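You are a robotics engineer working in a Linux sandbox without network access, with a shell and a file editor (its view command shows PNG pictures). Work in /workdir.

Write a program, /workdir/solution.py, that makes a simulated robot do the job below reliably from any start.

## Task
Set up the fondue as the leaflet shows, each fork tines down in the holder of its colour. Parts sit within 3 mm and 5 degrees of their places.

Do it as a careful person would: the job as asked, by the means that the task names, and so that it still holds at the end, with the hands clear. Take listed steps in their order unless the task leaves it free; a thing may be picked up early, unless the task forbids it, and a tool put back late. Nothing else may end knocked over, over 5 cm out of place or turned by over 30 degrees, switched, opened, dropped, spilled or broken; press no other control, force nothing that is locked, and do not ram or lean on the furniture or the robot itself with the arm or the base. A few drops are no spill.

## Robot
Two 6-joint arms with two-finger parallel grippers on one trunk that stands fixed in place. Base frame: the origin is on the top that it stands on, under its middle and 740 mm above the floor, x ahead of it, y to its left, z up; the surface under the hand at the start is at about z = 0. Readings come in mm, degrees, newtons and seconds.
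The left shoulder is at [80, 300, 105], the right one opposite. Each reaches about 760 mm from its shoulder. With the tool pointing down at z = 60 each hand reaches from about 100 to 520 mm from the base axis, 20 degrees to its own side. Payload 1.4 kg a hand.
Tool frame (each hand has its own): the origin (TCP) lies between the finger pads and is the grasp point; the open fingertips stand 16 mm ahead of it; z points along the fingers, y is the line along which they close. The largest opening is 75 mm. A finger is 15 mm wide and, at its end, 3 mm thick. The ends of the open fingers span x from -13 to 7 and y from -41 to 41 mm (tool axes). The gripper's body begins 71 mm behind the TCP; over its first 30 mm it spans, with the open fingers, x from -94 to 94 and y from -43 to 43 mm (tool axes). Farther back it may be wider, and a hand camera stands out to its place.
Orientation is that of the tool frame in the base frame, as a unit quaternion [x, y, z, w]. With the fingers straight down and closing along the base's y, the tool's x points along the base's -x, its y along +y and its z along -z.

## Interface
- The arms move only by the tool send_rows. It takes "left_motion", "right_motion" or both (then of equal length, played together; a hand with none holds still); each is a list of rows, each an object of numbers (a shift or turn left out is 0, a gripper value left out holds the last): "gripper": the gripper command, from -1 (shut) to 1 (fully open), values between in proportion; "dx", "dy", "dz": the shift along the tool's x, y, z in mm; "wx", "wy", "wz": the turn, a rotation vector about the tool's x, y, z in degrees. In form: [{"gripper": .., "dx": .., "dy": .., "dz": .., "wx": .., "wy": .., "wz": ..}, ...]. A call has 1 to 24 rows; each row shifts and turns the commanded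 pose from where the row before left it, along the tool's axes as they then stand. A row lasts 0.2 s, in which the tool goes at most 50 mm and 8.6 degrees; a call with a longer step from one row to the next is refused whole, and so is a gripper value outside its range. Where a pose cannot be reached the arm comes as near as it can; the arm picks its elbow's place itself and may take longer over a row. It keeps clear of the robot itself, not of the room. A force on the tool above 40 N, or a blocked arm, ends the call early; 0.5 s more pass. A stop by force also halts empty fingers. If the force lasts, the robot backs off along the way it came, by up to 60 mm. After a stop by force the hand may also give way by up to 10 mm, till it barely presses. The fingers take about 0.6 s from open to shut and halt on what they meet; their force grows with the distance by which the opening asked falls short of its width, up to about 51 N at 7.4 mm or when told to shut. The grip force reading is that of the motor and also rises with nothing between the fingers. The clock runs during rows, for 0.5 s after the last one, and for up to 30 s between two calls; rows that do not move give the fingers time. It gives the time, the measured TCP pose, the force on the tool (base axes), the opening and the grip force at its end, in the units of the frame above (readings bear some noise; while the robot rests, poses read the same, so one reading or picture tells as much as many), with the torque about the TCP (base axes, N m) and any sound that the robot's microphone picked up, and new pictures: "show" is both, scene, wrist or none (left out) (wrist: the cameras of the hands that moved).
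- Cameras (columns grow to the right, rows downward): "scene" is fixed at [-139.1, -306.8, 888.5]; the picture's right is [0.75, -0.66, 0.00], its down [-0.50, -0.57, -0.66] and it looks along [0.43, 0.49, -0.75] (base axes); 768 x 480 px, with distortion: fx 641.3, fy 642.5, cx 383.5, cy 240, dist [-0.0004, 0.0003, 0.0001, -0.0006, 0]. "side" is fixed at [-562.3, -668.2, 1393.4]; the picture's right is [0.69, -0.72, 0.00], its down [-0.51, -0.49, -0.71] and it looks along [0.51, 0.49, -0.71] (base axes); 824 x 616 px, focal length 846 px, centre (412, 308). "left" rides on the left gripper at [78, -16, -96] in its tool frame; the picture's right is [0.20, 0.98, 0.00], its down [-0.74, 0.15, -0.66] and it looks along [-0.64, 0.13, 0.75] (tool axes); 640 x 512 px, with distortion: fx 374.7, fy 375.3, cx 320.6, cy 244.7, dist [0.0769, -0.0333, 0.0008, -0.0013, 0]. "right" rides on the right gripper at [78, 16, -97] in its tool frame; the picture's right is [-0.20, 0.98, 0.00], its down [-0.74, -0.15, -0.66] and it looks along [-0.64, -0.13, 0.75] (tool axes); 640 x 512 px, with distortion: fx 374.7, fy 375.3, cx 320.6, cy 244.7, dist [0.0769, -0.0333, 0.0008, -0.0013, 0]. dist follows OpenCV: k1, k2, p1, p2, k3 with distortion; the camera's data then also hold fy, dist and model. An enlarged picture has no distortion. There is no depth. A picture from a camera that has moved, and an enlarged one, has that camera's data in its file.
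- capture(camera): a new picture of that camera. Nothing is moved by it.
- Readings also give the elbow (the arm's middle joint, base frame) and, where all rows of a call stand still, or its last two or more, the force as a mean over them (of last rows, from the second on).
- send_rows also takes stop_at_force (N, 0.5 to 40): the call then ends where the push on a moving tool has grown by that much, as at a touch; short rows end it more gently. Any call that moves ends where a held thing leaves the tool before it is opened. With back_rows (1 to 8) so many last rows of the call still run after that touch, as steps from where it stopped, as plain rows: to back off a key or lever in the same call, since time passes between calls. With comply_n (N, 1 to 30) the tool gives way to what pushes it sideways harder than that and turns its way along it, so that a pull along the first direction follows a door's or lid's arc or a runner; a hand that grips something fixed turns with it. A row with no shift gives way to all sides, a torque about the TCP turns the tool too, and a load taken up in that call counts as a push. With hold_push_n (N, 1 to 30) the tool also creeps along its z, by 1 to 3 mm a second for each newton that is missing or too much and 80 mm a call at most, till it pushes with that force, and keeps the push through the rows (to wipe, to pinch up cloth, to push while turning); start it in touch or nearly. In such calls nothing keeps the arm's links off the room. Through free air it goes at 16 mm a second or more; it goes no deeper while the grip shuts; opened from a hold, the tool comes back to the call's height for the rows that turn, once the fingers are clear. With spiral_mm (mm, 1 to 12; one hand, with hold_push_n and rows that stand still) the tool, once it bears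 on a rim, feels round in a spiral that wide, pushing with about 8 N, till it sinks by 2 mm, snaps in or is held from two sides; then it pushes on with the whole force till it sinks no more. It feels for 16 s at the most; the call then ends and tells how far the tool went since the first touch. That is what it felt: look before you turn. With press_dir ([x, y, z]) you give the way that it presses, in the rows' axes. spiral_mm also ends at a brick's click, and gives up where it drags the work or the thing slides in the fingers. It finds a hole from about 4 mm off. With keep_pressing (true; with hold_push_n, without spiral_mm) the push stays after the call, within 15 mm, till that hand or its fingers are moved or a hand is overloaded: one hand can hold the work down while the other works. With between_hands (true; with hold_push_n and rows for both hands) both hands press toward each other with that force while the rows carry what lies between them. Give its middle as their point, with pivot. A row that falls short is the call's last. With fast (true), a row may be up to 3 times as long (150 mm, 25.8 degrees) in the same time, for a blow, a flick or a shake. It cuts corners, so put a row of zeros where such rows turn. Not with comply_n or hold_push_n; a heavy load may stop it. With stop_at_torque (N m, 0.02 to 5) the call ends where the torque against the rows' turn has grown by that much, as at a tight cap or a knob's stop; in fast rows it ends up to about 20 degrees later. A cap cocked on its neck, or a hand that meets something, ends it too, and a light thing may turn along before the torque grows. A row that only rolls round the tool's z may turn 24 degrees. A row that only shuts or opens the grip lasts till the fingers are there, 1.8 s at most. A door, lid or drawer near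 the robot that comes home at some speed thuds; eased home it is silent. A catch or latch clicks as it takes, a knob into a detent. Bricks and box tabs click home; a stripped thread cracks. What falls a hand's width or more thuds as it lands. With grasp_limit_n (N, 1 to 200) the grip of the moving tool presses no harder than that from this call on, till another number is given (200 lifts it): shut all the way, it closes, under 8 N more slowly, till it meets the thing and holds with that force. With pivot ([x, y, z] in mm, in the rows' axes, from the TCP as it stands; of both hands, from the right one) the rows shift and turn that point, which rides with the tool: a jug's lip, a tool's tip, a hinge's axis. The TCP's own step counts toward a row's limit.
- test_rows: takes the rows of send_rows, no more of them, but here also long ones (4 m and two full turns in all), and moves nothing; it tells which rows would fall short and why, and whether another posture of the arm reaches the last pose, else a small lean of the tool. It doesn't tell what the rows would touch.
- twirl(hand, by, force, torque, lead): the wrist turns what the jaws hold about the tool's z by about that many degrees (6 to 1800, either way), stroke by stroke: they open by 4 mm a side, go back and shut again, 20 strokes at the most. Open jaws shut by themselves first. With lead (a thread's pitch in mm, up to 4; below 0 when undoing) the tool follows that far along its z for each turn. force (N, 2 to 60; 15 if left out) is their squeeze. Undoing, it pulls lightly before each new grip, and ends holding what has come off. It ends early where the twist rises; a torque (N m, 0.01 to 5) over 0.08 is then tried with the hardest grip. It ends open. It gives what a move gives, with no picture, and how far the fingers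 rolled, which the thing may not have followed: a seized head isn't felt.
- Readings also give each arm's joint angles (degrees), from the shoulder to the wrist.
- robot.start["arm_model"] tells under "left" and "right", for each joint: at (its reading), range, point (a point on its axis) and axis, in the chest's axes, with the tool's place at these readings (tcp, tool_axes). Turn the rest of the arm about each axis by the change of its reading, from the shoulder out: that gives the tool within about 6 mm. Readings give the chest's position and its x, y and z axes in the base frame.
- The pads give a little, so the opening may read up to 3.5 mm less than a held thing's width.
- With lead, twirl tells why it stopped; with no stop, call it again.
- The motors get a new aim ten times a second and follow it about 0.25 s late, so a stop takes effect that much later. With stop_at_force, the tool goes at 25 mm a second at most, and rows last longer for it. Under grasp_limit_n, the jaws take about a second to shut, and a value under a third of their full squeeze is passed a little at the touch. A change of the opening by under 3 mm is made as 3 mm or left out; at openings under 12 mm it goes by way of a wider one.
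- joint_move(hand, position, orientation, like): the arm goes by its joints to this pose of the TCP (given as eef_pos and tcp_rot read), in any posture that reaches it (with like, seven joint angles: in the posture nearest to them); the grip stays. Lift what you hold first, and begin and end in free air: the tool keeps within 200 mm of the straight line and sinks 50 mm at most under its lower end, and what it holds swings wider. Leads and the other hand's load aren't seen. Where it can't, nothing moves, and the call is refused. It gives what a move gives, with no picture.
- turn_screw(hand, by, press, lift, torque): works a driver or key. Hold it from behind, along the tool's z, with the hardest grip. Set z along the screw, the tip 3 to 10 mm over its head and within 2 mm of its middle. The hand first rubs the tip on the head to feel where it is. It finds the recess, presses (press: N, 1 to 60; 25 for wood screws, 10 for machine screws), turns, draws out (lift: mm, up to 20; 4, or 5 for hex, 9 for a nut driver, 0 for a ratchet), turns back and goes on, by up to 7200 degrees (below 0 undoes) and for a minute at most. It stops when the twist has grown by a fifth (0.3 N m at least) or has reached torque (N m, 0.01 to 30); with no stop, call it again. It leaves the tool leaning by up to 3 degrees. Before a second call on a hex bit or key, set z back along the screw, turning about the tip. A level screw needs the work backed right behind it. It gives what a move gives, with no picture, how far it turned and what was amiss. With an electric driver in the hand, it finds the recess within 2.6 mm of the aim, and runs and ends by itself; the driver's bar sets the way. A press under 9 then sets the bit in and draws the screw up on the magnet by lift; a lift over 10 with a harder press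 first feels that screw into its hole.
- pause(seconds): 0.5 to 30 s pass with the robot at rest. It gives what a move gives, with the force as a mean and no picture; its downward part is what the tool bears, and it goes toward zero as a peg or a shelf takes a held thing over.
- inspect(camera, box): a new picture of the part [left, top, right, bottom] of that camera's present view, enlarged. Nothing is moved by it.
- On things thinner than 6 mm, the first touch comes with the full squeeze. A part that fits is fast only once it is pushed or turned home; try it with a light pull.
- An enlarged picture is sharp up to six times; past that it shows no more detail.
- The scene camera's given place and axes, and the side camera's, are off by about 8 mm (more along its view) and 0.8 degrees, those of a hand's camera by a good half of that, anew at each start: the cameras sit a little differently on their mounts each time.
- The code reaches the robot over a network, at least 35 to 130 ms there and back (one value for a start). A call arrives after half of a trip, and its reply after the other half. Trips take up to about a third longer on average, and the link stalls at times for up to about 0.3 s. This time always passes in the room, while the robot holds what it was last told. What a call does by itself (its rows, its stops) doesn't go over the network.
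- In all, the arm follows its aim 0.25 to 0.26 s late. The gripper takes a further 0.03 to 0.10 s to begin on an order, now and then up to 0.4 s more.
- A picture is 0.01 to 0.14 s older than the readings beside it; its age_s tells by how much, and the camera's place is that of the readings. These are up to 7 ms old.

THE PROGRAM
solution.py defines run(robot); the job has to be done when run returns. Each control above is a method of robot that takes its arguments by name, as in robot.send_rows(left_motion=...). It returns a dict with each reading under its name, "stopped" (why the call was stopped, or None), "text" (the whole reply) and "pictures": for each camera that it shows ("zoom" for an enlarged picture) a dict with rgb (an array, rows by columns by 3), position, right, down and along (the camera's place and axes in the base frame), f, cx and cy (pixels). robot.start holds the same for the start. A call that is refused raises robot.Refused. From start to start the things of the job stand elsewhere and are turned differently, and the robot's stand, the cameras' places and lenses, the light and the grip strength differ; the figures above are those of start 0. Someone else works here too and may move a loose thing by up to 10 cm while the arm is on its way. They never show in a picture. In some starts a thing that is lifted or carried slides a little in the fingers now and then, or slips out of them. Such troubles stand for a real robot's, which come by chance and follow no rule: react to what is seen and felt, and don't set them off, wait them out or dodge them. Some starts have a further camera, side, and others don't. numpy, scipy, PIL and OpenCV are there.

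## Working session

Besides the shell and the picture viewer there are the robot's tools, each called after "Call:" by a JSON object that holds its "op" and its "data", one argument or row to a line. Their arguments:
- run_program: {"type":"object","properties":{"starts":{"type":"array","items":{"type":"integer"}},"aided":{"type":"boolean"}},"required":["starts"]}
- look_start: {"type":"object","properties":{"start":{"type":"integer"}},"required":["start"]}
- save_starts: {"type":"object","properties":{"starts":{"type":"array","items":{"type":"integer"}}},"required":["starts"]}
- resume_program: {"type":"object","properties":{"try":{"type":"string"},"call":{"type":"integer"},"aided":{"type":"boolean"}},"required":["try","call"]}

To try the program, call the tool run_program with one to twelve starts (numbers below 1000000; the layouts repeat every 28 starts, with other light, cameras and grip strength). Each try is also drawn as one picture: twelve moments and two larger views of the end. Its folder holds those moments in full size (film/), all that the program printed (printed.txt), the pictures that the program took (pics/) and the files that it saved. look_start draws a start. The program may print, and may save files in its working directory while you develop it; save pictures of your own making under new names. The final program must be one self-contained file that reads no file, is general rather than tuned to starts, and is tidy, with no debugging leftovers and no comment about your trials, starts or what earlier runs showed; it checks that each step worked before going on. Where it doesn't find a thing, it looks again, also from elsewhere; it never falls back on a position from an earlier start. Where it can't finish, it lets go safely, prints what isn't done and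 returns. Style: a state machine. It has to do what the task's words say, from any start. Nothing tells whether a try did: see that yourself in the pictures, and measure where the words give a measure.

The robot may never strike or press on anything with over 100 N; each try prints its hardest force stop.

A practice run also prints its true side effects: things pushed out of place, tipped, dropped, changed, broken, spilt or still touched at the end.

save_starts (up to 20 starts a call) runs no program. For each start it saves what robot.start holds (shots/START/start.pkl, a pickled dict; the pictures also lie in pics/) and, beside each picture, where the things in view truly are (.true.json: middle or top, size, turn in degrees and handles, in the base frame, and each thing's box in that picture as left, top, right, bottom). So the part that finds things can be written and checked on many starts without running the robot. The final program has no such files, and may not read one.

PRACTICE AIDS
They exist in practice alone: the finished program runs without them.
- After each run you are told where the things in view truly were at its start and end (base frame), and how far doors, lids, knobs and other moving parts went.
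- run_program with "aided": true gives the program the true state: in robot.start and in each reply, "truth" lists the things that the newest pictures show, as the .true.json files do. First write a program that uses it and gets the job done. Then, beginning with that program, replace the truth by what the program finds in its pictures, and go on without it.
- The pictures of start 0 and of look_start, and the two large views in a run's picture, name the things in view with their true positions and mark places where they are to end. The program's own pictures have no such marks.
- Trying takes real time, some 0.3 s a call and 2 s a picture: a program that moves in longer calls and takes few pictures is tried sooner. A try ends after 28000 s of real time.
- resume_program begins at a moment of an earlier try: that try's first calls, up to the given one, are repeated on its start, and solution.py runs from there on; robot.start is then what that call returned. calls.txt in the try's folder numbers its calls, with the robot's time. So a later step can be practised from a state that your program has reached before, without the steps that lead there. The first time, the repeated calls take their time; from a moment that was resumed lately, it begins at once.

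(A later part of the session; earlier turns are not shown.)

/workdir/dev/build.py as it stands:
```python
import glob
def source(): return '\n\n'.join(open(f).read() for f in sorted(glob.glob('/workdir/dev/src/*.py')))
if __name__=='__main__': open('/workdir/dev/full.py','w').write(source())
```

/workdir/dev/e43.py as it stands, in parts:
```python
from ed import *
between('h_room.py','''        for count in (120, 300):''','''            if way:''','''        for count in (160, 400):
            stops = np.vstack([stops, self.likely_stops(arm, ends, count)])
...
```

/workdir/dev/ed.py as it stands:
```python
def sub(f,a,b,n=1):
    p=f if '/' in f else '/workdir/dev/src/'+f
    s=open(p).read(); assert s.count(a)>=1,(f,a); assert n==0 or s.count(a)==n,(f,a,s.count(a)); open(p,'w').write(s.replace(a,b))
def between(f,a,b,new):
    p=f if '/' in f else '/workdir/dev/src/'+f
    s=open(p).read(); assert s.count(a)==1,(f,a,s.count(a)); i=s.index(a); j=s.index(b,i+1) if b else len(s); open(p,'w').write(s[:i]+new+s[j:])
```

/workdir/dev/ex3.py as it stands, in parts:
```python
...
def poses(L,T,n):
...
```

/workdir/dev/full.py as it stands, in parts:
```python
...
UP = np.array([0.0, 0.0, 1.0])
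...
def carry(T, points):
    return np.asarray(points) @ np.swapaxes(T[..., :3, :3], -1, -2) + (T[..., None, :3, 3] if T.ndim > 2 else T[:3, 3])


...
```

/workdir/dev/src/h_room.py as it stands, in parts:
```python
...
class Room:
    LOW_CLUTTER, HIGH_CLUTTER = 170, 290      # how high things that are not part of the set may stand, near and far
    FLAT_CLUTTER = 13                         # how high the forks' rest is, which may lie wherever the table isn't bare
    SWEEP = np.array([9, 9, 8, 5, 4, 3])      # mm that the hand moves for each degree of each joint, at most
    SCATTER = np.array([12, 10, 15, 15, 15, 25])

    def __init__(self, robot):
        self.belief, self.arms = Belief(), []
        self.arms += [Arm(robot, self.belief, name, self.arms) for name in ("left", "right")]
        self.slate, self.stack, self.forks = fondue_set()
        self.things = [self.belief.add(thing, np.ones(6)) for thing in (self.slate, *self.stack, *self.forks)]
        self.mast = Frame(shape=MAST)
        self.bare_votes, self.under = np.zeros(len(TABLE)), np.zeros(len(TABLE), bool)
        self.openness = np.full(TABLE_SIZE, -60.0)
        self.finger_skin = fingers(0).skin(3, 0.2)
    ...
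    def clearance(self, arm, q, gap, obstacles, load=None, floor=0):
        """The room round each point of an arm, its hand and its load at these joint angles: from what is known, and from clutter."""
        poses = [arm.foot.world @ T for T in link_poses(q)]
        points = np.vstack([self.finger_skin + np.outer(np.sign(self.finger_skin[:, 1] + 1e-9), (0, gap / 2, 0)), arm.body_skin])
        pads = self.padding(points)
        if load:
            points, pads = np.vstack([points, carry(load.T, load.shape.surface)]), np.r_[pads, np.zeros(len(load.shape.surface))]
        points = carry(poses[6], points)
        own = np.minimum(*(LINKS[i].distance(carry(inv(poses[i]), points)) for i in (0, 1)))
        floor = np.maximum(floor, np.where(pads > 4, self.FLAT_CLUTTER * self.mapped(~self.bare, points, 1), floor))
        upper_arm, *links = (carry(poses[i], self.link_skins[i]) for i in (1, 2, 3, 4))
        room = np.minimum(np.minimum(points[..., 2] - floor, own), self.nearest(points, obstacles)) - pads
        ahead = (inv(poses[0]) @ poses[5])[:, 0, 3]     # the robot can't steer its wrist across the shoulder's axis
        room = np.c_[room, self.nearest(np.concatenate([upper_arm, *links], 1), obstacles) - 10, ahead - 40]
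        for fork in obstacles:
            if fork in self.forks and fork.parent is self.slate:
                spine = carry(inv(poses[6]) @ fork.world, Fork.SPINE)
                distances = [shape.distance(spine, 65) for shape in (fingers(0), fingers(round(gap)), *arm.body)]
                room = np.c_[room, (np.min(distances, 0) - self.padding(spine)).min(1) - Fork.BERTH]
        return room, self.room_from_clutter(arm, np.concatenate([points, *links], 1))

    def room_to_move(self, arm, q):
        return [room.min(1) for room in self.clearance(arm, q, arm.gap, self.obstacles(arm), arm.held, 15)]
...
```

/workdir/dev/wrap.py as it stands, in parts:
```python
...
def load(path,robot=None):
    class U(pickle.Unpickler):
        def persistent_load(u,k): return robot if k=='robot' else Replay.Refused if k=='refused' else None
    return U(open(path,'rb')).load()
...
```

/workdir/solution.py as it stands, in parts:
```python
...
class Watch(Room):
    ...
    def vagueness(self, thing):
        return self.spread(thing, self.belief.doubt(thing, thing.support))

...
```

View /workdir/view/a.png

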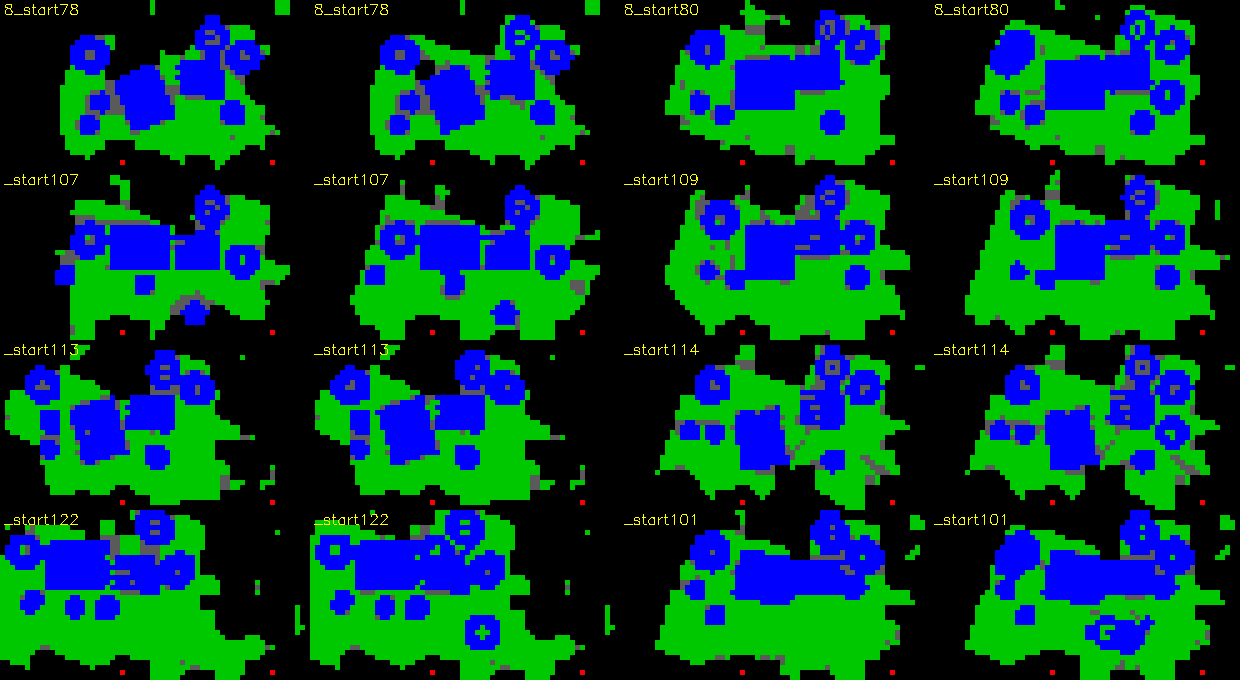

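```bash
cd /workdir/dev; python - <<'E'
from ed import *
sub('h_room.py',"""    SCATTER = np.array([12, 10, 15, 15, 15, 25])
""","""    SCATTER = np.array([12, 10, 15, 15, 15, 25])
    OVERHANG = np.outer((150, 200), UP)       # the part of the upper arm's axis that may lean over something
""")
sub('h_room.py',"np.concatenate([points, *links], 1))\n\n    def room_to_move","np.concatenate([points, *links, carry(poses[1], self.OVERHANG)], 1))\n\n    def room_to_move")
E
python build.py; grep -c "does not follow" ../runs/01[68]_*/printed.txt | grep -v ":0"; export OMP_NUM_THREADS=1 OPENBLAS_NUM_THREADS=1; (python sim.py 1 29 > /tmp/s1.txt 2>&1 &  python sim.py 10 38 > /tmp/s2.txt 2>&1; wait); cat /tmp/s1.txt /tmp/s2.txt | sed 's/\[[0-9.]* [0-9.]*s\] //g' | cut -c1-900
```

```text
The fondue is set up.
1 bur:L20 fla:L19 sta:L40 pot:L30 w39/432 spl:L40 lid:L29 blu:L15 yel:L15 gre:L23 whi:L15 | 258 1494 96 28s route 12 max 1 [(1, 20), (2, 15), (3, 6)] {}
The fondue is set up.
29 bur:L20 fla:L19 sta:L40 pot:L30 w41/403 spl:L40 lid:L29 blu:L15 yel:L15 gre:L23 whi:L15 | 258 1493 96 24s route 10 max 1 [(1, 20), (2, 15), (3, 6)] {}
The fondue is set up.
10 bur:L29 fla:L29 sta:L50 pot:L40 w27/431 spl:L40 lid:L40 blu:L15 yel:L15 gre:L23 whi:L15 | 252 1384 92 20s route 11 max 1 [(1, 17), (2, 10), (3, 8), (4, 2)] {}
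The fondue is set up.
38 bur:L29 fla:L29 sta:L50 pot:L40 w27/431 spl:L40 lid:L40 blu:L15 yel:L15 gre:L23 whi:L15 | 251 1382 92 22s route 12 max 1 [(1, 17), (2, 10), (3, 8), (4, 2)] {}
```

```bash
cd /workdir/dev; python - <<'E'
from wrap import *
import glob
for s in (101,104):
  for p in sorted(glob.glob('/workdir/runs/016_start%d/snap/*_check.pkl'%s))+sorted(glob.glob('/workdir/runs/016_start%d/snap/*_finish.pkl'%s)):
    J=load(p); print(J.thing.name[:6],'%.2f'%J.vagueness(J.thing),end='; ')
  print([round(J.vagueness(t),2) for t in J.things[1:]])
E
echo 'import sys; sys.path.insert(0,"/workdir/dev"); from wrap import run' > ../solution.py
```

```text
burner 0.48; flame  0.50; stand 0.50; pot 0.71; splash 1.09; lid 0.35; blue f 0.64; yellow 0.69; green  0.69; white  0.63; white  0.72; [np.float64(0.14), np.float64(0.36), np.float64(0.66), np.float64(0.7), np.float64(0.54), np.float64(0.35), np.float64(1.21), np.float64(1.11), np.float64(0.96), np.float64(0.72)]
burner 0.40; flame  0.54; stand 0.46; pot 1.22; splash 1.08; lid 0.40; blue f 0.69; yellow 0.69; green  0.64; white  0.63; white  1.18; [np.float64(0.29), np.float64(0.32), np.float64(0.87), np.float64(0.78), np.float64(0.64), np.float64(0.36), np.float64(0.96), np.float64(0.78), np.float64(0.92), np.float64(1.18)]
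```

Call:
{"op": "run_program", "data": {
  "starts": [302,303,304,310,300,309,313,318,319,324,326,334],
  "aided": true
}}

```text
start 302: the program ran to its end; ended at 1006 s after 738 calls; force stops 0; side effects: none; picture: runs/020_start302/film.png
truly, at the start (base frame, mm): fondue slate middle [312.0, 213.0, 34.0], turned 21.0 degrees; blue fondue fork middle [404.0, -6.0, 15.0], turned 5.0 degrees; yellow fondue fork middle [333.0, -12.0, 15.0], turned 5.0 degrees; green fondue fork middle [440.0, -3.0, 15.0], turned 5.0 degrees; white fondue fork middle [369.0, -9.0, 15.0], turned 5.0 degrees; fondue burner middle [294.0, 384.0, 16.0], turned -92.0 degrees; flame ring middle [207.0, 433.0, 6.0], turned -34.0 degrees; pot stand middle [488.0, 432.0, 36.0], turned -80.0 degrees; fondue pot middle [552.0, -53.0, 28.0], turned -90.0 degrees; splash guard middle [476.0, -184.0, 12.0], turned -84.0 degrees; fondue lid middle [251.0, -137.0, 15.0], turned 107.0 degrees; new cone middle [238.0, -286.0, 17.0], turned -90.0 degrees; fork rest middle [388.0, -14.0, 6.0], turned -85.0 degrees; leaflet middle [644.0, 232.0, 133.0], turned -109.0 degrees; crank nut middle [186.0, -406.0, 125.0], turned -90.0 degrees; bridge bar middle [186.0, -406.0, 93.0], turned -90.0 degrees
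truly, at the end (base frame, mm): fondue slate middle [312.0, 213.0, 34.0], turned 21.0 degrees; blue fondue fork middle [410.0, 185.0, 92.0], turned -175.0 degrees; yellow fondue fork middle [397.0, 228.0, 93.0], turned 25.0 degrees; green fondue fork middle [385.0, 258.0, 93.0], turned -120.0 degrees; white fondue fork middle [368.0, 292.0, 92.0], turned 176.0 degrees; fondue burner middle [289.0, 204.0, 30.0], turned -86.0 degrees; flame ring middle [290.0, 204.0, 43.0], turned -115.0 degrees; pot stand middle [289.0, 204.0, 50.0], turned -99.0 degrees; fondue pot middle [289.0, 205.0, 106.0], turned 22.0 degrees; splash guard middle [289.0, 205.0, 139.0], turned -11.0 degrees; fondue lid middle [290.0, 205.0, 161.0], turned 159.0 degrees; crank nut middle [186.0, -406.0, 125.0], turned -90.0 degrees; mill crank middle [146.0, -406.0, 121.0], turned -180.0 degrees; bridge bar middle [186.0, -406.0, 93.0], turned -90.0 degrees; leaflet middle [394.0, -496.0, 133.0], turned -109.0 degrees; coffee mill middle [186.0, -406.0, 63.0], turned -90.0 degrees
The fondue is set up.

start 303: the program ran to its end; ended at 1019 s after 747 calls; force stops 0; side effects: none; picture: runs/020_start303/film.png
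truly, at the start (base frame, mm): fondue slate middle [397.0, 227.0, 34.0], turned -90.0 degrees; blue fondue fork middle [398.0, 7.0, 15.0], turned 4.0 degrees; yellow fondue fork middle [326.0, 2.0, 15.0], turned 4.0 degrees; green fondue fork middle [434.0, 9.0, 15.0], turned 4.0 degrees; white fondue fork middle [362.0, 4.0, 15.0], turned 4.0 degrees; fondue burner middle [246.0, 214.0, 16.0], turned -172.0 degrees; flame ring middle [279.0, 525.0, 6.0], turned -65.0 degrees; pot stand middle [419.0, 435.0, 36.0], turned -76.0 degrees; fondue pot middle [552.0, -53.0, 28.0], turned -90.0 degrees; splash guard middle [343.0, -178.0, 12.0], turned -78.0 degrees; fondue lid middle [133.0, 7.0, 15.0], turned 123.0 degrees; new cone middle [238.0, -286.0, 17.0], turned -90.0 degrees; leaflet middle [644.0, 232.0, 133.0], turned -109.0 degrees; fork rest middle [382.0, -1.0, 6.0], turned -86.0 degrees; crank nut middle [186.0, -406.0, 125.0], turned -90.0 degrees; leaflet middle [394.0, -496.0, 133.0], turned -109.0 degrees
truly, at the end (base frame, mm): fondue slate middle [397.0, 227.0, 34.0], turned -90.0 degrees; blue fondue fork middle [343.0, 142.0, 92.0], turned -128.0 degrees; yellow fondue fork middle [381.0, 142.0, 92.0], turned -133.0 degrees; green fondue fork middle [416.0, 141.0, 93.0], turned -157.0 degrees; white fondue fork middle [453.0, 141.0, 92.0], turned 179.0 degrees; fondue burner middle [397.0, 253.0, 30.0], turned -98.0 degrees; flame ring middle [397.0, 253.0, 43.0], turned -90.0 degrees; pot stand middle [397.0, 253.0, 50.0], turned -90.0 degrees; fondue pot middle [397.0, 252.0, 106.0], turned -89.0 degrees; splash guard middle [397.0, 252.0, 139.0], turned -15.0 degrees; fondue lid middle [398.0, 252.0, 161.0], turned -88.0 degrees; crank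 nut middle [186.0, -406.0, 125.0], turned -90.0 degrees; bridge bar middle [186.0, -406.0, 93.0], turned -90.0 degrees; mill crank middle [146.0, -406.0, 121.0], turned -180.0 degrees; leaflet middle [394.0, -496.0, 133.0], turned -109.0 degrees; coffee mill middle [186.0, -406.0, 63.0], turned -90.0 degrees
Setback in check: the pot does not sit right
The fondue is set up.

start 304: the program ran to its end; ended at 1289 s after 870 calls; force stops 0; side effects: none; picture: runs/020_start304/film.png
truly, at the start (base frame, mm): fondue slate middle [380.0, 204.0, 34.0], turned 91.0 degrees; blue fondue fork middle [442.0, -4.0, 15.0], turned 8.0 degrees; yellow fondue fork middle [371.0, -14.0, 15.0], turned 8.0 degrees; green fondue fork middle [478.0, 1.0, 15.0], turned 8.0 degrees; white fondue fork middle [406.0, -9.0, 15.0], turned 8.0 degrees; fondue burner middle [264.0, 372.0, 16.0], turned 49.0 degrees; flame ring middle [309.0, 470.0, 6.0], turned 48.0 degrees; pot stand middle [528.0, 430.0, 36.0], turned -90.0 degrees; fondue pot middle [602.0, -53.0, 28.0], turned -90.0 degrees; splash guard middle [529.0, -180.0, 12.0], turned -87.0 degrees; fondue lid middle [225.0, -61.0, 15.0], turned 21.0 degrees; new cone middle [288.0, -286.0, 17.0], turned -90.0 degrees; crank nut middle [236.0, -406.0, 125.0], turned -90.0 degrees; bridge bar middle [236.0, -406.0, 93.0], turned -90.0 degrees; leaflet middle [449.0, -497.0, 133.0], turned -110.0 degrees; coffee mill middle [236.0, -406.0, 63.0], turned -90.0 degrees
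truly, at the end (base frame, mm): fondue slate middle [380.0, 204.0, 34.0], turned 91.0 degrees; blue fondue fork middle [439.0, 287.0, 93.0], turned -89.0 degrees; yellow fondue fork middle [400.0, 290.0, 93.0], turned -36.0 degrees; green fondue fork middle [357.0, 284.0, 93.0], turned 124.0 degrees; white fondue fork middle [319.0, 282.0, 92.0], turned 148.0 degrees; fondue burner middle [380.0, 179.0, 30.0], turned -12.0 degrees; flame ring middle [379.0, 179.0, 43.0], turned 46.0 degrees; pot stand middle [381.0, 179.0, 50.0], turned -149.0 degrees; fondue pot middle [379.0, 180.0, 106.0], turned -89.0 degrees; splash guard middle [379.0, 180.0, 139.0], turned 137.0 degrees; fondue lid middle [380.0, 180.0, 161.0], turned 98.0 degrees; crank nut middle [236.0, -406.0, 125.0], turned -90.0 degrees; mill crank middle [196.0, -406.0, 121.0], turned -180.0 degrees; bridge bar middle [236.0, -406.0, 93.0], turned -90.0 degrees; coffee mill middle [236.0, -406.0, 63.0], turned -90.0 degrees; new cone middle [288.0, -286.0, 17.0], turned -90.0 degrees
Setback in place: the right arm does not follow
Setback in place: the pot is not in its seat
Setback in place: the pot is not in its seat
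Setback in set_down: the splash guard is not in its seat
Setback in place: the white fork does not go down
The fondue is set up.

start 310: the program ran to its end; ended at 1088 s after 748 calls; force stops 0; side effects: none; picture: runs/020_start310/film.png
truly, at the start (base frame, mm): fondue slate middle [316.0, 226.0, 34.0], turned 9.0 degrees; blue fondue fork middle [453.0, -18.0, 15.0], turned -8.0 degrees; yellow fondue fork middle [381.0, -8.0, 15.0], turned -8.0 degrees; green fondue fork middle [488.0, -23.0, 15.0], turned -8.0 degrees; white fondue fork middle [417.0, -13.0, 15.0], turned -8.0 degrees; fondue burner middle [348.0, 506.0, 16.0], turned -87.0 degrees; flame ring middle [342.0, 409.0, 6.0], turned 108.0 degrees; pot stand middle [531.0, 418.0, 36.0], turned -71.0 degrees; fondue pot middle [601.0, -62.0, 28.0], turned -90.0 degrees; splash guard middle [516.0, -191.0, 12.0], turned -93.0 degrees; fondue lid middle [230.0, -63.0, 15.0], turned -64.0 degrees; new cone middle [288.0, -286.0, 17.0], turned -90.0 degrees; crank nut middle [236.0, -406.0, 125.0], turned -90.0 degrees; bridge bar middle [236.0, -406.0, 93.0], turned -90.0 degrees; leaflet middle [446.0, -496.0, 133.0], turned -109.0 degrees; coffee mill middle [236.0, -406.0, 63.0], turned -90.0 degrees
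truly, at the end (base frame, mm): fondue slate middle [316.0, 226.0, 34.0], turned 9.0 degrees; blue fondue fork middle [408.0, 186.0, 93.0], turned -36.0 degrees; yellow fondue fork middle [399.0, 225.0, 92.0], turned -9.0 degrees; green fondue fork middle [396.0, 261.0, 93.0], turned -28.0 degrees; white fondue fork middle [388.0, 300.0, 93.0], turned 43.0 degrees; flame ring middle [291.0, 221.0, 43.0], turned 9.0 degrees; pot stand middle [291.0, 221.0, 50.0], turned -111.0 degrees; fondue pot middle [292.0, 221.0, 106.0], turned 9.0 degrees; splash guard middle [292.0, 221.0, 139.0], turned -52.0 degrees; fondue lid middle [292.0, 221.0, 161.0], turned -25.0 degrees; crank nut middle [236.0, -406.0, 125.0], turned -90.0 degrees; mill crank middle [196.0, -406.0, 121.0], turned -180.0 degrees; bridge bar middle [236.0, -406.0, 93.0], turned -90.0 degrees; coffee mill middle [236.0, -406.0, 63.0], turned -90.0 degrees; new cone middle [288.0, -286.0, 17.0], turned -90.0 degrees; leaflet middle [446.0, -496.0, 133.0], turned -109.0 degrees
Setback in place: the pot is not in its seat
Setback in pick: the splash guard is not where it was
The fondue is set up.

start 300: the program ran to its end; ended at 954 s after 686 calls; force stops 0; side effects: none; picture: runs/020_start300/film.png
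truly, at the start (base frame, mm): fondue slate middle [397.0, 227.0, 34.0], turned -90.0 degrees; blue fondue fork middle [400.0, -21.0, 15.0], turned 8.0 degrees; yellow fondue fork middle [329.0, -31.0, 15.0], turned 8.0 degrees; green fondue fork middle [436.0, -16.0, 15.0], turned 8.0 degrees; white fondue fork middle [364.0, -26.0, 15.0], turned 8.0 degrees; fondue burner middle [303.0, 392.0, 16.0], turned -59.0 degrees; flame ring middle [178.0, 454.0, 6.0], turned 96.0 degrees; pot stand middle [468.0, 441.0, 36.0], turned -88.0 degrees; fondue pot middle [552.0, -53.0, 28.0], turned -90.0 degrees; splash guard middle [499.0, -183.0, 12.0], turned 177.0 degrees; fondue lid middle [181.0, -22.0, 15.0], turned 54.0 degrees; fork rest middle [384.0, -30.0, 6.0], turned -82.0 degrees; leaflet middle [644.0, 232.0, 133.0], turned -109.0 degrees; crank nut middle [186.0, -406.0, 125.0], turned -90.0 degrees; leaflet middle [394.0, -496.0, 133.0], turned -109.0 degrees; bridge bar middle [186.0, -406.0, 93.0], turned -90.0 degrees
truly, at the end (base frame, mm): fondue slate middle [397.0, 227.0, 34.0], turned -90.0 degrees; blue fondue fork middle [338.0, 142.0, 92.0], turned 158.0 degrees; yellow fondue fork middle [380.0, 142.0, 92.0], turned -146.0 degrees; green fondue fork middle [415.0, 141.0, 92.0], turned 172.0 degrees; white fondue fork middle [454.0, 149.0, 92.0], turned -19.0 degrees; fondue burner middle [397.0, 252.0, 30.0], turned -102.0 degrees; flame ring middle [397.0, 252.0, 43.0], turned 45.0 degrees; pot stand middle [397.0, 253.0, 50.0], turned -90.0 degrees; fondue pot middle [397.0, 253.0, 106.0], turned -89.0 degrees; splash guard middle [397.0, 253.0, 139.0], turned 26.0 degrees; fondue lid middle [398.0, 252.0, 161.0], turned 143.0 degrees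; crank nut middle [186.0, -406.0, 125.0], turned -90.0 degrees; bridge bar middle [186.0, -406.0, 93.0], turned -90.0 degrees; mill crank middle [146.0, -406.0, 121.0], turned -180.0 degrees; leaflet middle [394.0, -496.0, 133.0], turned -109.0 degrees; coffee mill middle [186.0, -406.0, 63.0], turned -90.0 degrees
Setback in place: stopped in row 2 (left hand): the held thing left the tool; the commanded pose is now the measured one
The fondue is set up.

start 309: the program ran to its end; ended at 929 s after 643 calls; force stops 0; side effects: none; picture: runs/020_start309/film.png
truly, at the start (base frame, mm): fondue slate middle [359.0, 401.0, 34.0], turned -164.0 degrees; blue fondue fork middle [448.0, 199.0, 15.0], turned 0.0 degrees; yellow fondue fork middle [376.0, 199.0, 15.0], turned 0.0 degrees; green fondue fork middle [484.0, 199.0, 15.0], turned 0.0 degrees; white fondue fork middle [412.0, 199.0, 15.0], turned 0.0 degrees; fondue burner middle [289.0, 599.0, 16.0], turned -119.0 degrees; flame ring middle [381.0, 589.0, 6.0], turned -56.0 degrees; pot stand middle [537.0, 627.0, 36.0], turned -70.0 degrees; fondue pot middle [602.0, 147.0, 28.0], turned -90.0 degrees; splash guard middle [533.0, 16.0, 12.0], turned -90.0 degrees; fondue lid middle [257.0, 167.0, 15.0], turned -99.0 degrees; crank nut middle [236.0, -206.0, 125.0], turned -90.0 degrees; bridge bar middle [236.0, -206.0, 93.0], turned -90.0 degrees; leaflet middle [444.0, -296.0, 133.0], turned -109.0 degrees; mill crank middle [196.0, -206.0, 121.0], turned -180.0 degrees; coffee mill middle [236.0, -206.0, 63.0], turned -90.0 degrees
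truly, at the end (base frame, mm): fondue slate middle [359.0, 401.0, 34.0], turned -164.0 degrees; blue fondue fork middle [264.0, 429.0, 93.0], turned -178.0 degrees; yellow fondue fork middle [274.0, 392.0, 92.0], turned 168.0 degrees; green fondue fork middle [285.0, 356.0, 92.0], turned 167.0 degrees; white fondue fork middle [292.0, 322.0, 93.0], turned 159.0 degrees; fondue burner middle [384.0, 409.0, 30.0], turned -163.0 degrees; flame ring middle [384.0, 408.0, 43.0], turned -74.0 degrees; pot stand middle [384.0, 408.0, 50.0], turned -164.0 degrees; fondue pot middle [384.0, 408.0, 106.0], turned 17.0 degrees; splash guard middle [384.0, 408.0, 139.0], turned 17.0 degrees; fondue lid middle [384.0, 409.0, 161.0], turned 8.0 degrees; crank nut middle [236.0, -206.0, 125.0], turned -90.0 degrees; mill crank middle [196.0, -206.0, 121.0], turned -180.0 degrees; bridge bar middle [236.0, -206.0, 93.0], turned -90.0 degrees; leaflet middle [444.0, -296.0, 133.0], turned -109.0 degrees; coffee mill middle [236.0, -206.0, 63.0], turned -90.0 degrees
Setback in place: stopped in row 4 (left hand): the held thing left the tool; the commanded pose is now the measured one
The fondue is set up.

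start 313: the program ran to its end; ended at 1034 s after 715 calls; force stops 0; side effects: none; picture: runs/020_start313/film.png
truly, at the start (base frame, mm): fondue slate middle [275.0, 172.0, 34.0], turned 8.0 degrees; blue fondue fork middle [394.0, -71.0, 15.0], turned -9.0 degrees; yellow fondue fork middle [323.0, -59.0, 15.0], turned -9.0 degrees; green fondue fork middle [429.0, -77.0, 15.0], turned -9.0 degrees; white fondue fork middle [358.0, -65.0, 15.0], turned -9.0 degrees; fondue burner middle [181.0, 321.0, 16.0], turned 164.0 degrees; flame ring middle [348.0, 374.0, 6.0], turned 98.0 degrees; pot stand middle [476.0, 387.0, 36.0], turned -81.0 degrees; fondue pot middle [550.0, -105.0, 28.0], turned -90.0 degrees; splash guard middle [486.0, -239.0, 12.0], turned -85.0 degrees; fondue lid middle [211.0, -93.0, 15.0], turned 58.0 degrees; fork rest middle [376.0, -75.0, 6.0], turned -99.0 degrees; new cone middle [238.0, -336.0, 17.0], turned -90.0 degrees; leaflet middle [612.0, 176.0, 133.0], turned -94.0 degrees; crank nut middle [186.0, -456.0, 125.0], turned -90.0 degrees; bridge bar middle [186.0, -456.0, 93.0], turned -90.0 degrees
truly, at the end (base frame, mm): fondue slate middle [275.0, 172.0, 34.0], turned 8.0 degrees; blue fondue fork middle [368.0, 127.0, 93.0], turned -89.0 degrees; yellow fondue fork middle [357.0, 162.0, 93.0], turned 150.0 degrees; green fondue fork middle [349.0, 202.0, 92.0], turned 105.0 degrees; white fondue fork middle [351.0, 239.0, 93.0], turned -105.0 degrees; fondue burner middle [250.0, 169.0, 30.0], turned 81.0 degrees; flame ring middle [251.0, 169.0, 43.0], turned 53.0 degrees; pot stand middle [251.0, 168.0, 50.0], turned 128.0 degrees; fondue pot middle [251.0, 169.0, 106.0], turned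 8.0 degrees; splash guard middle [251.0, 169.0, 139.0], turned 84.0 degrees; fondue lid middle [252.0, 169.0, 161.0], turned 170.0 degrees; crank nut middle [186.0, -456.0, 125.0], turned -90.0 degrees; bridge bar middle [186.0, -456.0, 93.0], turned -90.0 degrees; mill crank middle [146.0, -456.0, 121.0], turned -180.0 degrees; new cone middle [238.0, -336.0, 17.0], turned -90.0 degrees; coffee mill middle [186.0, -456.0, 63.0], turned -90.0 degrees
The fondue is set up.

start 318: the program ran to its end; ended at 1008 s after 673 calls; force stops 0; side effects: none; picture: runs/020_start318/film.png
truly, at the start (base frame, mm): fondue slate middle [497.0, 477.0, 34.0], turned -90.0 degrees; blue fondue fork middle [479.0, 240.0, 15.0], turned -1.0 degrees; yellow fondue fork middle [407.0, 241.0, 15.0], turned -1.0 degrees; green fondue fork middle [515.0, 240.0, 15.0], turned -1.0 degrees; white fondue fork middle [443.0, 241.0, 15.0], turned -1.0 degrees; fondue burner middle [350.0, 655.0, 16.0], turned -24.0 degrees; flame ring middle [330.0, 484.0, 6.0], turned -60.0 degrees; pot stand middle [561.0, 676.0, 36.0], turned -102.0 degrees; fondue pot middle [645.0, 160.0, 28.0], turned -99.0 degrees; splash guard middle [466.0, 76.0, 12.0], turned 166.0 degrees; fondue lid middle [326.0, 358.0, 15.0], turned 171.0 degrees; leaflet middle [494.0, -246.0, 133.0], turned -109.0 degrees; crank nut middle [286.0, -156.0, 125.0], turned -90.0 degrees; bridge bar middle [286.0, -156.0, 93.0], turned -90.0 degrees; coffee mill middle [286.0, -156.0, 63.0], turned -90.0 degrees; mill crank middle [246.0, -156.0, 121.0], turned -180.0 degrees
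truly, at the end (base frame, mm): fondue slate middle [496.0, 477.0, 34.0], turned -90.0 degrees; blue fondue fork middle [437.0, 392.0, 93.0], turned 165.0 degrees; yellow fondue fork middle [478.0, 391.0, 92.0], turned -172.0 degrees; green fondue fork middle [515.0, 391.0, 93.0], turned 175.0 degrees; white fondue fork middle [552.0, 392.0, 93.0], turned 179.0 degrees; fondue burner middle [496.0, 503.0, 30.0], turned -38.0 degrees; flame ring middle [496.0, 503.0, 43.0], turned -90.0 degrees; pot stand middle [497.0, 502.0, 50.0], turned -90.0 degrees; fondue pot middle [497.0, 503.0, 106.0], turned -92.0 degrees; splash guard middle [497.0, 503.0, 139.0], turned -165.0 degrees; fondue lid middle [497.0, 503.0, 161.0], turned -112.0 degrees; crank nut middle [286.0, -156.0, 125.0], turned -90.0 degrees; mill crank middle [246.0, -156.0, 121.0], turned -180.0 degrees; bridge bar middle [286.0, -156.0, 93.0], turned -90.0 degrees; yellow tray middle [248.0, -326.0, 11.0], turned -90.0 degrees; leaflet middle [494.0, -246.0, 133.0], turned -109.0 degrees
The fondue is set up.

start 319: the program ran to its end; ended at 1104 s after 751 calls; force stops 0; side effects: none; picture: runs/020_start319/film.png
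truly, at the start (base frame, mm): fondue slate middle [350.0, 200.0, 34.0], turned -8.0 degrees; blue fondue fork middle [302.0, -2.0, 15.0], turned 31.0 degrees; yellow fondue fork middle [241.0, -39.0, 15.0], turned 31.0 degrees; green fondue fork middle [333.0, 17.0, 15.0], turned 31.0 degrees; white fondue fork middle [272.0, -21.0, 15.0], turned 31.0 degrees; fondue burner middle [328.0, 392.0, 16.0], turned 68.0 degrees; flame ring middle [357.0, 488.0, 6.0], turned -10.0 degrees; pot stand middle [479.0, 401.0, 36.0], turned -83.0 degrees; fondue pot middle [550.0, -61.0, 28.0], turned -90.0 degrees; splash guard middle [472.0, -188.0, 12.0], turned -90.0 degrees; fondue lid middle [353.0, -186.0, 15.0], turned 2.0 degrees; new cone middle [238.0, -286.0, 17.0], turned -90.0 degrees; leaflet middle [644.0, 232.0, 133.0], turned -109.0 degrees; fork rest middle [291.0, -16.0, 6.0], turned -59.0 degrees; crank nut middle [186.0, -406.0, 125.0], turned -90.0 degrees; leaflet middle [394.0, -496.0, 133.0], turned -109.0 degrees
truly, at the end (base frame, mm): fondue slate middle [350.0, 200.0, 34.0], turned -8.0 degrees; blue fondue fork middle [423.0, 128.0, 92.0], turned 164.0 degrees; yellow fondue fork middle [429.0, 167.0, 93.0], turned -174.0 degrees; green fondue fork middle [438.0, 210.0, 92.0], turned -67.0 degrees; white fondue fork middle [440.0, 249.0, 93.0], turned -15.0 degrees; fondue burner middle [326.0, 202.0, 30.0], turned 15.0 degrees; flame ring middle [326.0, 202.0, 43.0], turned -143.0 degrees; pot stand middle [326.0, 203.0, 50.0], turned -128.0 degrees; fondue pot middle [326.0, 204.0, 106.0], turned -8.0 degrees; splash guard middle [326.0, 204.0, 139.0], turned 52.0 degrees; fondue lid middle [326.0, 204.0, 161.0], turned 84.0 degrees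; crank nut middle [186.0, -406.0, 125.0], turned -90.0 degrees; bridge bar middle [186.0, -406.0, 93.0], turned -90.0 degrees; mill crank middle [146.0, -406.0, 121.0], turned -180.0 degrees; leaflet middle [394.0, -496.0, 133.0], turned -109.0 degrees; new cone middle [238.0, -286.0, 17.0], turned -90.0 degrees
Setback in set_down: no clear way for the right arm
The fondue is set up.

start 324: the program ran to its end; ended at 904 s after 729 calls; force stops 0; side effects: none; picture: runs/020_start324/film.png
truly, at the start (base frame, mm): fondue slate middle [447.0, 227.0, 34.0], turned -90.0 degrees; blue fondue fork middle [412.0, 9.0, 15.0], turned 35.0 degrees; yellow fondue fork middle [353.0, -33.0, 15.0], turned 35.0 degrees; green fondue fork middle [441.0, 30.0, 15.0], turned 35.0 degrees; white fondue fork middle [383.0, -12.0, 15.0], turned 35.0 degrees; fondue burner middle [284.0, 159.0, 16.0], turned -106.0 degrees; flame ring middle [291.0, 332.0, 6.0], turned -141.0 degrees; pot stand middle [482.0, 440.0, 36.0], turned -68.0 degrees; fondue pot middle [594.0, -58.0, 28.0], turned -94.0 degrees; splash guard middle [522.0, -188.0, 12.0], turned -90.0 degrees; fondue lid middle [241.0, -158.0, 15.0], turned 102.0 degrees; new cone middle [288.0, -286.0, 17.0], turned -90.0 degrees; crank nut middle [236.0, -406.0, 125.0], turned -90.0 degrees; bridge bar middle [236.0, -406.0, 93.0], turned -90.0 degrees; leaflet middle [447.0, -496.0, 133.0], turned -110.0 degrees; coffee mill middle [236.0, -406.0, 63.0], turned -90.0 degrees
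truly, at the end (base frame, mm): fondue slate middle [447.0, 227.0, 34.0], turned -90.0 degrees; blue fondue fork middle [387.0, 142.0, 92.0], turned 149.0 degrees; yellow fondue fork middle [427.0, 141.0, 93.0], turned -165.0 degrees; green fondue fork middle [465.0, 141.0, 93.0], turned -164.0 degrees; white fondue fork middle [504.0, 141.0, 92.0], turned 179.0 degrees; fondue burner middle [447.0, 252.0, 30.0], turned -29.0 degrees; flame ring middle [447.0, 252.0, 43.0], turned 135.0 degrees; pot stand middle [447.0, 252.0, 50.0], turned -90.0 degrees; fondue pot middle [447.0, 251.0, 106.0], turned -91.0 degrees; splash guard middle [447.0, 251.0, 139.0], turned 76.0 degrees; fondue lid middle [447.0, 251.0, 161.0], turned 163.0 degrees; crank nut middle [236.0, -406.0, 125.0], turned -90.0 degrees; bridge bar middle [236.0, -406.0, 93.0], turned -90.0 degrees; coffee mill middle [236.0, -406.0, 63.0], turned -90.0 degrees; new cone middle [288.0, -286.0, 17.0], turned -90.0 degrees; leaflet middle [447.0, -496.0, 133.0], turned -110.0 degrees
Setback in check: the pot does not sit right
The fondue is set up.

start 326: the program ran to its end; ended at 1254 s after 900 calls; force stops 0; side effects: none; picture: runs/020_start326/film.png
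truly, at the start (base frame, mm): fondue slate middle [340.0, 247.0, 34.0], turned 81.0 degrees; blue fondue fork middle [351.0, -13.0, 15.0], turned 7.0 degrees; yellow fondue fork middle [280.0, -22.0, 15.0], turned 7.0 degrees; green fondue fork middle [387.0, -9.0, 15.0], turned 7.0 degrees; white fondue fork middle [315.0, -18.0, 15.0], turned 7.0 degrees; fondue burner middle [237.0, 508.0, 16.0], turned -56.0 degrees; flame ring middle [355.0, 420.0, 6.0], turned -38.0 degrees; pot stand middle [537.0, 427.0, 36.0], turned -70.0 degrees; fondue pot middle [591.0, -64.0, 28.0], turned -90.0 degrees; splash guard middle [522.0, -188.0, 12.0], turned -90.0 degrees; fondue lid middle [312.0, -192.0, 15.0], turned -43.0 degrees; new cone middle [288.0, -286.0, 17.0], turned -90.0 degrees; crank nut middle [236.0, -406.0, 125.0], turned -90.0 degrees; bridge bar middle [236.0, -406.0, 93.0], turned -90.0 degrees; leaflet middle [444.0, -496.0, 133.0], turned -109.0 degrees; coffee mill middle [236.0, -406.0, 63.0], turned -90.0 degrees
truly, at the end (base frame, mm): fondue slate middle [340.0, 247.0, 34.0], turned 81.0 degrees; blue fondue fork middle [412.0, 317.0, 93.0], turned -117.0 degrees; yellow fondue fork middle [371.0, 321.0, 93.0], turned -178.0 degrees; green fondue fork middle [337.0, 333.0, 93.0], turned -50.0 degrees; white fondue fork middle [297.0, 332.0, 93.0], turned -159.0 degrees; fondue burner middle [336.0, 222.0, 30.0], turned -124.0 degrees; flame ring middle [337.0, 222.0, 43.0], turned -53.0 degrees; pot stand middle [336.0, 222.0, 50.0], turned -39.0 degrees; fondue pot middle [337.0, 221.0, 106.0], turned -98.0 degrees; splash guard middle [337.0, 221.0, 139.0], turned -39.0 degrees; fondue lid middle [337.0, 221.0, 161.0], turned 38.0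 degrees; crank nut middle [236.0, -406.0, 125.0], turned -90.0 degrees; mill crank middle [196.0, -406.0, 121.0], turned -180.0 degrees; bridge bar middle [236.0, -406.0, 93.0], turned -90.0 degrees; coffee mill middle [236.0, -406.0, 63.0], turned -90.0 degrees; new cone middle [288.0, -286.0, 17.0], turned -90.0 degrees
Setback in review: the pot does not sit right
The fondue is set up.

start 334: the program ran to its end; ended at 1016 s after 758 calls; force stops 0; side effects: none; picture: runs/020_start334/film.png
truly, at the start (base frame, mm): fondue slate middle [366.0, 216.0, 34.0], turned -17.0 degrees; blue fondue fork middle [453.0, -2.0, 15.0], turned -4.0 degrees; yellow fondue fork middle [381.0, 3.0, 15.0], turned -4.0 degrees; green fondue fork middle [489.0, -5.0, 15.0], turned -4.0 degrees; white fondue fork middle [417.0, 0.0, 15.0], turned -4.0 degrees; fondue burner middle [386.0, 521.0, 16.0], turned 20.0 degrees; flame ring middle [396.0, 413.0, 6.0], turned 66.0 degrees; pot stand middle [537.0, 427.0, 36.0], turned -70.0 degrees; fondue pot middle [598.0, -54.0, 28.0], turned -89.0 degrees; splash guard middle [504.0, -191.0, 12.0], turned -94.0 degrees; fondue lid middle [240.0, -29.0, 15.0], turned -137.0 degrees; new cone middle [288.0, -286.0, 17.0], turned -90.0 degrees; crank nut middle [236.0, -406.0, 125.0], turned -90.0 degrees; bridge bar middle [236.0, -406.0, 93.0], turned -90.0 degrees; leaflet middle [447.0, -496.0, 133.0], turned -110.0 degrees; coffee mill middle [236.0, -406.0, 63.0], turned -90.0 degrees
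truly, at the end (base frame, mm): fondue slate middle [366.0, 216.0, 34.0], turned -17.0 degrees; blue fondue fork middle [425.0, 135.0, 92.0], turned 141.0 degrees; yellow fondue fork middle [442.0, 176.0, 93.0], turned -52.0 degrees; green fondue fork middle [448.0, 207.0, 92.0], turned 141.0 degrees; white fondue fork middle [461.0, 250.0, 93.0], turned 32.0 degrees; fondue burner middle [343.0, 224.0, 30.0], turned 17.0 degrees; flame ring middle [342.0, 223.0, 43.0], turned -18.0 degrees; pot stand middle [342.0, 224.0, 50.0], turned -17.0 degrees; fondue pot middle [343.0, 223.0, 106.0], turned -15.0 degrees; splash guard middle [343.0, 223.0, 139.0], turned 136.0 degrees; fondue lid middle [343.0, 223.0, 161.0], turned -80.0 degrees; crank nut middle [236.0, -406.0, 125.0], turned -90.0 degrees; mill crank middle [196.0, -406.0, 121.0], turned -180.0 degrees; bridge bar middle [236.0, -406.0, 93.0], turned -90.0 degrees; coffee mill middle [236.0, -406.0, 63.0], turned -90.0 degrees; new cone middle [288.0, -286.0, 17.0], turned -90.0 degrees
Setback in check: the pot does not sit right
The fondue is set up.
```

```bash
cd /workdir/dev; cp -r src old/src_v10; cp full.py ../solution.py; cat b2.py | head -40; python b2.py 020 2>&1 | cut -c1-260; grep -n "SETBACK" ../runs/020_*/log.txt | cut -c12-140
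```

```text
"""believed against true places of the stack at the end (slate level, room bearing)"""
import sys,glob
from wrap import *
from rp import items
import pickle
def report(J,T,tag):
    b=T['fondue slate']; out=[]; E=[]
    for t in J.stack:
        bel=carry(inv(J.slate.world)@t.world,(0,0,t.shape.high[2]/2)); tru=carry(inv(at(*b['centre'][:2],0)@rz(b['yaw'])),T[NAMES[t.name]]['centre'])
        E.append(carry(rz(b['yaw']),bel-tru)); 
    print(tag,' '.join('%s'%e for e in E),'slate tilt',np.cross(UP,J.slate.world[:3,2])[:2]/RAD); return E
def final_truth(d):
    p=d+'/truth_end.pkl'
    try: return pickle.load(open(p,'rb'))
    except FileNotFoundError: pass
    T={}
    for r in items(d+'/rec.pkl'): T.update({t['name']:t for t in r.get('truth') or []})
    pickle.dump(T,open(p,'wb')); return T
if __name__=='__main__':
    A=[]
    for d in sorted(glob.glob('/workdir/runs/%s_start*'%sys.argv[1])):
        A.append(report(load(sorted(glob.glob(d+'/snap/*'))[-1]),final_truth(d),d[-2:]))
    print('mean',*np.mean(A,0).round(2)); print('std',*np.std(A,0).round(2))
00 [ 0.2 -0.6 -0.1] [ 0.1 -0.3 -0. ] [ 0.  -0.9 -1.1] [ 0.8 -1.  -0.3] [ 1.1 -0.4  0.2] [ 0.3  0.1 -1.3] slate tilt [ 0.1 -0. ]
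02 [0.4 0.1 2. ] [-0.4 -0.1 -0.3] [-0.1  0.  -1.2] [-0.  -0.1 -0.8] [ 0.  -0.4  0.2] [-0.5 -0.3 -1.3] slate tilt [-0. -0.]
03 [ 0.1  0.  -0.1] [ 0.4  0.4 -0. ] [ 0.3 -0.6 -1.3] [ 0.9  0.  -1. ] [1.  0.2 0.2] [ 0.2 -0.2 -1.3] slate tilt [ 0. -0.]
04 [ 0.7 -0.7 -0.2] [ 1.2 -0.6 -0.1] [ 0.2 -0.1 -1. ] [ 0.5 -0.6 -0.7] [ 0.6 -0.6  0.4] [ 0.1 -0.5 -1.1] slate tilt [-0. -0.]
09 [-0.4 -0.6  0. ] [ 0.2  0.4 -0. ] [-0.8  0.1 -0.8] [-0.4  0.3 -0.4] [-0.4  0.2  0.5] [-0.4 -0.3 -0.7] slate tilt [-0.1 -0. ]
10 [-0.1  0.6  0.1] [0.5 0.6 0.3] [ 0.6  0.7 -1. ] [ 0.3  0.2 -0.7] [0.3 0.2 0.2] [ 0.6 -0.1 -1.2] slate tilt [-0.1  0. ]
13 [ 0.1 -0.2  0. ] [-0.9 -0.2  0.2] [-0.6 -0.2 -1.3] [-0.1 -0.6 -0.4] [-0.2 -1.   0.6] [-0.9 -0.7 -0.9] slate tilt [-0.1 -0. ]
18 [-0.2 -0.1  1.8] [-0.1  0.1 -0.1] [-0.4 -0.2 -1.1] [ 0.2 -0.3 -0.9] [-0.4 -0.3  0.6] [-0.4  0.1 -1. ] slate tilt [ 0. -0.]
19 [-0.5  0.7 -0. ] [0.1 0.5 0. ] [-0.4  0.6 -0.4] [-0.9  1.  -0.1] [-0.2  0.7  0.4] [-0.1  0.2 -1.3] slate tilt [0.1 0. ]
24 [ 0.6 -0.3  0.1] [ 0.3 -0.6 -0. ] [ 0.8 -0.1 -0.2] [ 0.3 -0.6 -0.6] [ 0.7 -0.1  0.1] [ 0.3 -0.2 -1.5] slate tilt [0. 0.]
26 [0.2 0.7 0.1] [-0.3  0.9  0.1] [-0.2  0.4 -0.8] [-0.1  0.5 -0.3] [0.1 0.4 0.3] [ 0.3  0.7 -0.9] slate tilt [ 0.  -0.1]
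34 [-0.9 -0.8 -0.1] [ 0.2  0.2 -0.1] [-0.4 -0.7 -1.3] [-0.6  0.2 -0.4] [-0.4 -0.1  0.1] [ 0.2 -0.3 -1.4] slate tilt [0.1 0.1]
mean [ 0.  -0.1  0.3] [ 0.1  0.1 -0. ] [-0.1 -0.1 -1. ] [ 0.1 -0.1 -0.6] [ 0.2 -0.1  0.3] [-0.  -0.1 -1.2]
std [0.4 0.5 0.7] [0.5 0.5 0.1] [0.5 0.5 0.3] [0.5 0.5 0.3] [0.5 0.4 0.2] [0.4 0.4 0.2]
_start300/log.txt:33:  76   138 SETBACK place Stopped stopped in row 2 (left hand): the held thing left the tool; the commanded p
_start303/log.txt:212: 262   372 SETBACK check Setback the pot does not sit right
_start304/log.txt:74: 122   205 SETBACK place Stopped the right arm does not follow
_start304/log.txt:207: 262   410 SETBACK place Setback the pot is not in its seat
_start304/log.txt:227: 287   437 SETBACK place Setback the pot is not in its seat
_start304/log.txt:298: 375   558 SETBACK set_down Setback the splash guard is not in its seat
_start304/log.txt:625: 807  1173 SETBACK place Setback the white fork does not go down
_start309/log.txt:220: 272   372 SETBACK place Stopped stopped in row 4 (left hand): the held thing left the tool; the commanded 
_start310/log.txt:183: 248   376 SETBACK place Setback the pot is not in its seat
_start310/log.txt:224: 298   437 SETBACK pick Setback the splash guard is not where it was
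_start319/log.txt:232: 272   381 SETBACK set_down Setback no clear way for the right arm
_start324/log.txt:195: 273   330 SETBACK check Setback the pot does not sit right
_start326/log.txt:494: 670   930 SETBACK review Setback the pot does not sit right
_start334/log.txt:191: 242   308 SETBACK check Setback the pot does not sit right
```

```bash
cd /workdir/dev; cat fin.py | head -30; python fin.py 020 2>&1 | cut -c1-250; cat cr.py; python cr.py 304 119 123 | cut -c1-220
```

```text
import glob,pickle,sys
from wrap import NAMES
for a in sys.argv[1:]:
    s,name=a.split(':'); d=sorted(glob.glob('/workdir/runs/*_start'+s))[-1]; f=open(d+'/rec.pkl','rb'); n=-1; last=None; out=[]
    name=NAMES[[k for k in NAMES if k.startswith(name)][0]]
    lo=int([l[:4] for l in open(d+'/log.txt') if 'DROP' in l or 'STOPPED' in l][-1 if s in('114',) else 0])
    while n<lo+60:
        try: r=pickle.load(f)
        except EOFError: break
        n+=1
        for t in r.get('truth') or []:
            if t['name']==name and n>lo and (t['centre'],t['tilt'])!=last: last=t['centre'],t['tilt']; out.append((n,*last))
    print(s,name,out[:1],out[-1:])
Traceback (most recent call last):
  File "/workdir/dev/fin.py", line 4, in <module>
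    s,name=a.split(':'); d=sorted(glob.glob('/workdir/runs/*_start'+s))[-1]; f=open(d+'/rec.pkl','rb'); n=-1; last=None; out=[]
    ^^^^^^
ValueError: not enough values to unpack (expected 2, got 1)
# cr.py START a b : commands against readings
import glob,pickle,sys,numpy as np
from wrap import *
d=sorted(glob.glob('/workdir/runs/*_start'+sys.argv[1]))[-1]; a,b=int(sys.argv[2]),int(sys.argv[3]); allrows=len(sys.argv)>4
f=open(d+'/rec.pkl','rb'); r=pickle.load(f)
def rp(r,k): return pose(Rotation.from_quat(r[k+'_tcp_rot']).as_matrix(),r[k+'_eef_pos'])
C={k:rp(r,k) for k in('left','right')}
for n in range(1,b+1):
    r=pickle.load(f)
    if 'refused' in r: continue
    for k in C:
        rows=r['call'].get(k+'_motion')
        if not rows: continue
        foot=at(60,300 if k=='left' else -300,104.8)
        for w in rows:
            C[k]=C[k]@pose(turn([w['wx'],w['wy'],w['wz']]),[w['dx'],w['dy'],w['dz']])
            if allrows and n>=a: print('      ',C[k][:3,3],joint_angles(inv(foot)@C[k]))
        if n>=a: print(n,k[0],len(rows),'cmd',C[k][:3,3],joint_angles(inv(foot)@C[k]),'read',rp(r,k)[:3,3],'dq',joint_angles(inv(foot)@rp(r,k))-joint_angles(inv(foot)@C[k]),'F',r[k+'_force'])
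        if r['stopped']: C[k]=rp(r,k)
120 r 24 cmd [379.9  27.9 359.9] [ 29.8  19.1  49.6  55.4 -50.1  -5.3] read [381.   29.3 361.5] dq [ 0.  -0.2  0.5 -1.2 -0.5 -1.4] F [-4.8, -1.1, -5.6]
121 r 24 cmd [390.7  64.9 298.5] [ 29.8  29.6  52.3  67.8 -47.5  99.1] read [384.1  59.2 318. ] dq [-0.4 -2.2 -0.2 -1.8 -0.7 -7.4] F [-3.6, -1.8, -1.1]
122 r 4 cmd [400.1  73.6 271.9] [ 30.4  32.6  52.6  69.4 -47.2 110.1] read [384.1  59.4 317.9] dq [ -0.9  -5.2  -0.5  -3.3  -1.  -17.9] F [-3.3, -2.7, -0.9]
123 l 2 cmd [373.5 172.6  89. ] [-33.6   7.8 106.6  60.   -8.4  97. ] read [371.9 171.   88.8] dq [-0.2  0.3 -0.5  0.7  0.4 -0. ] F [-0.7, 0.6, -0.4]
```

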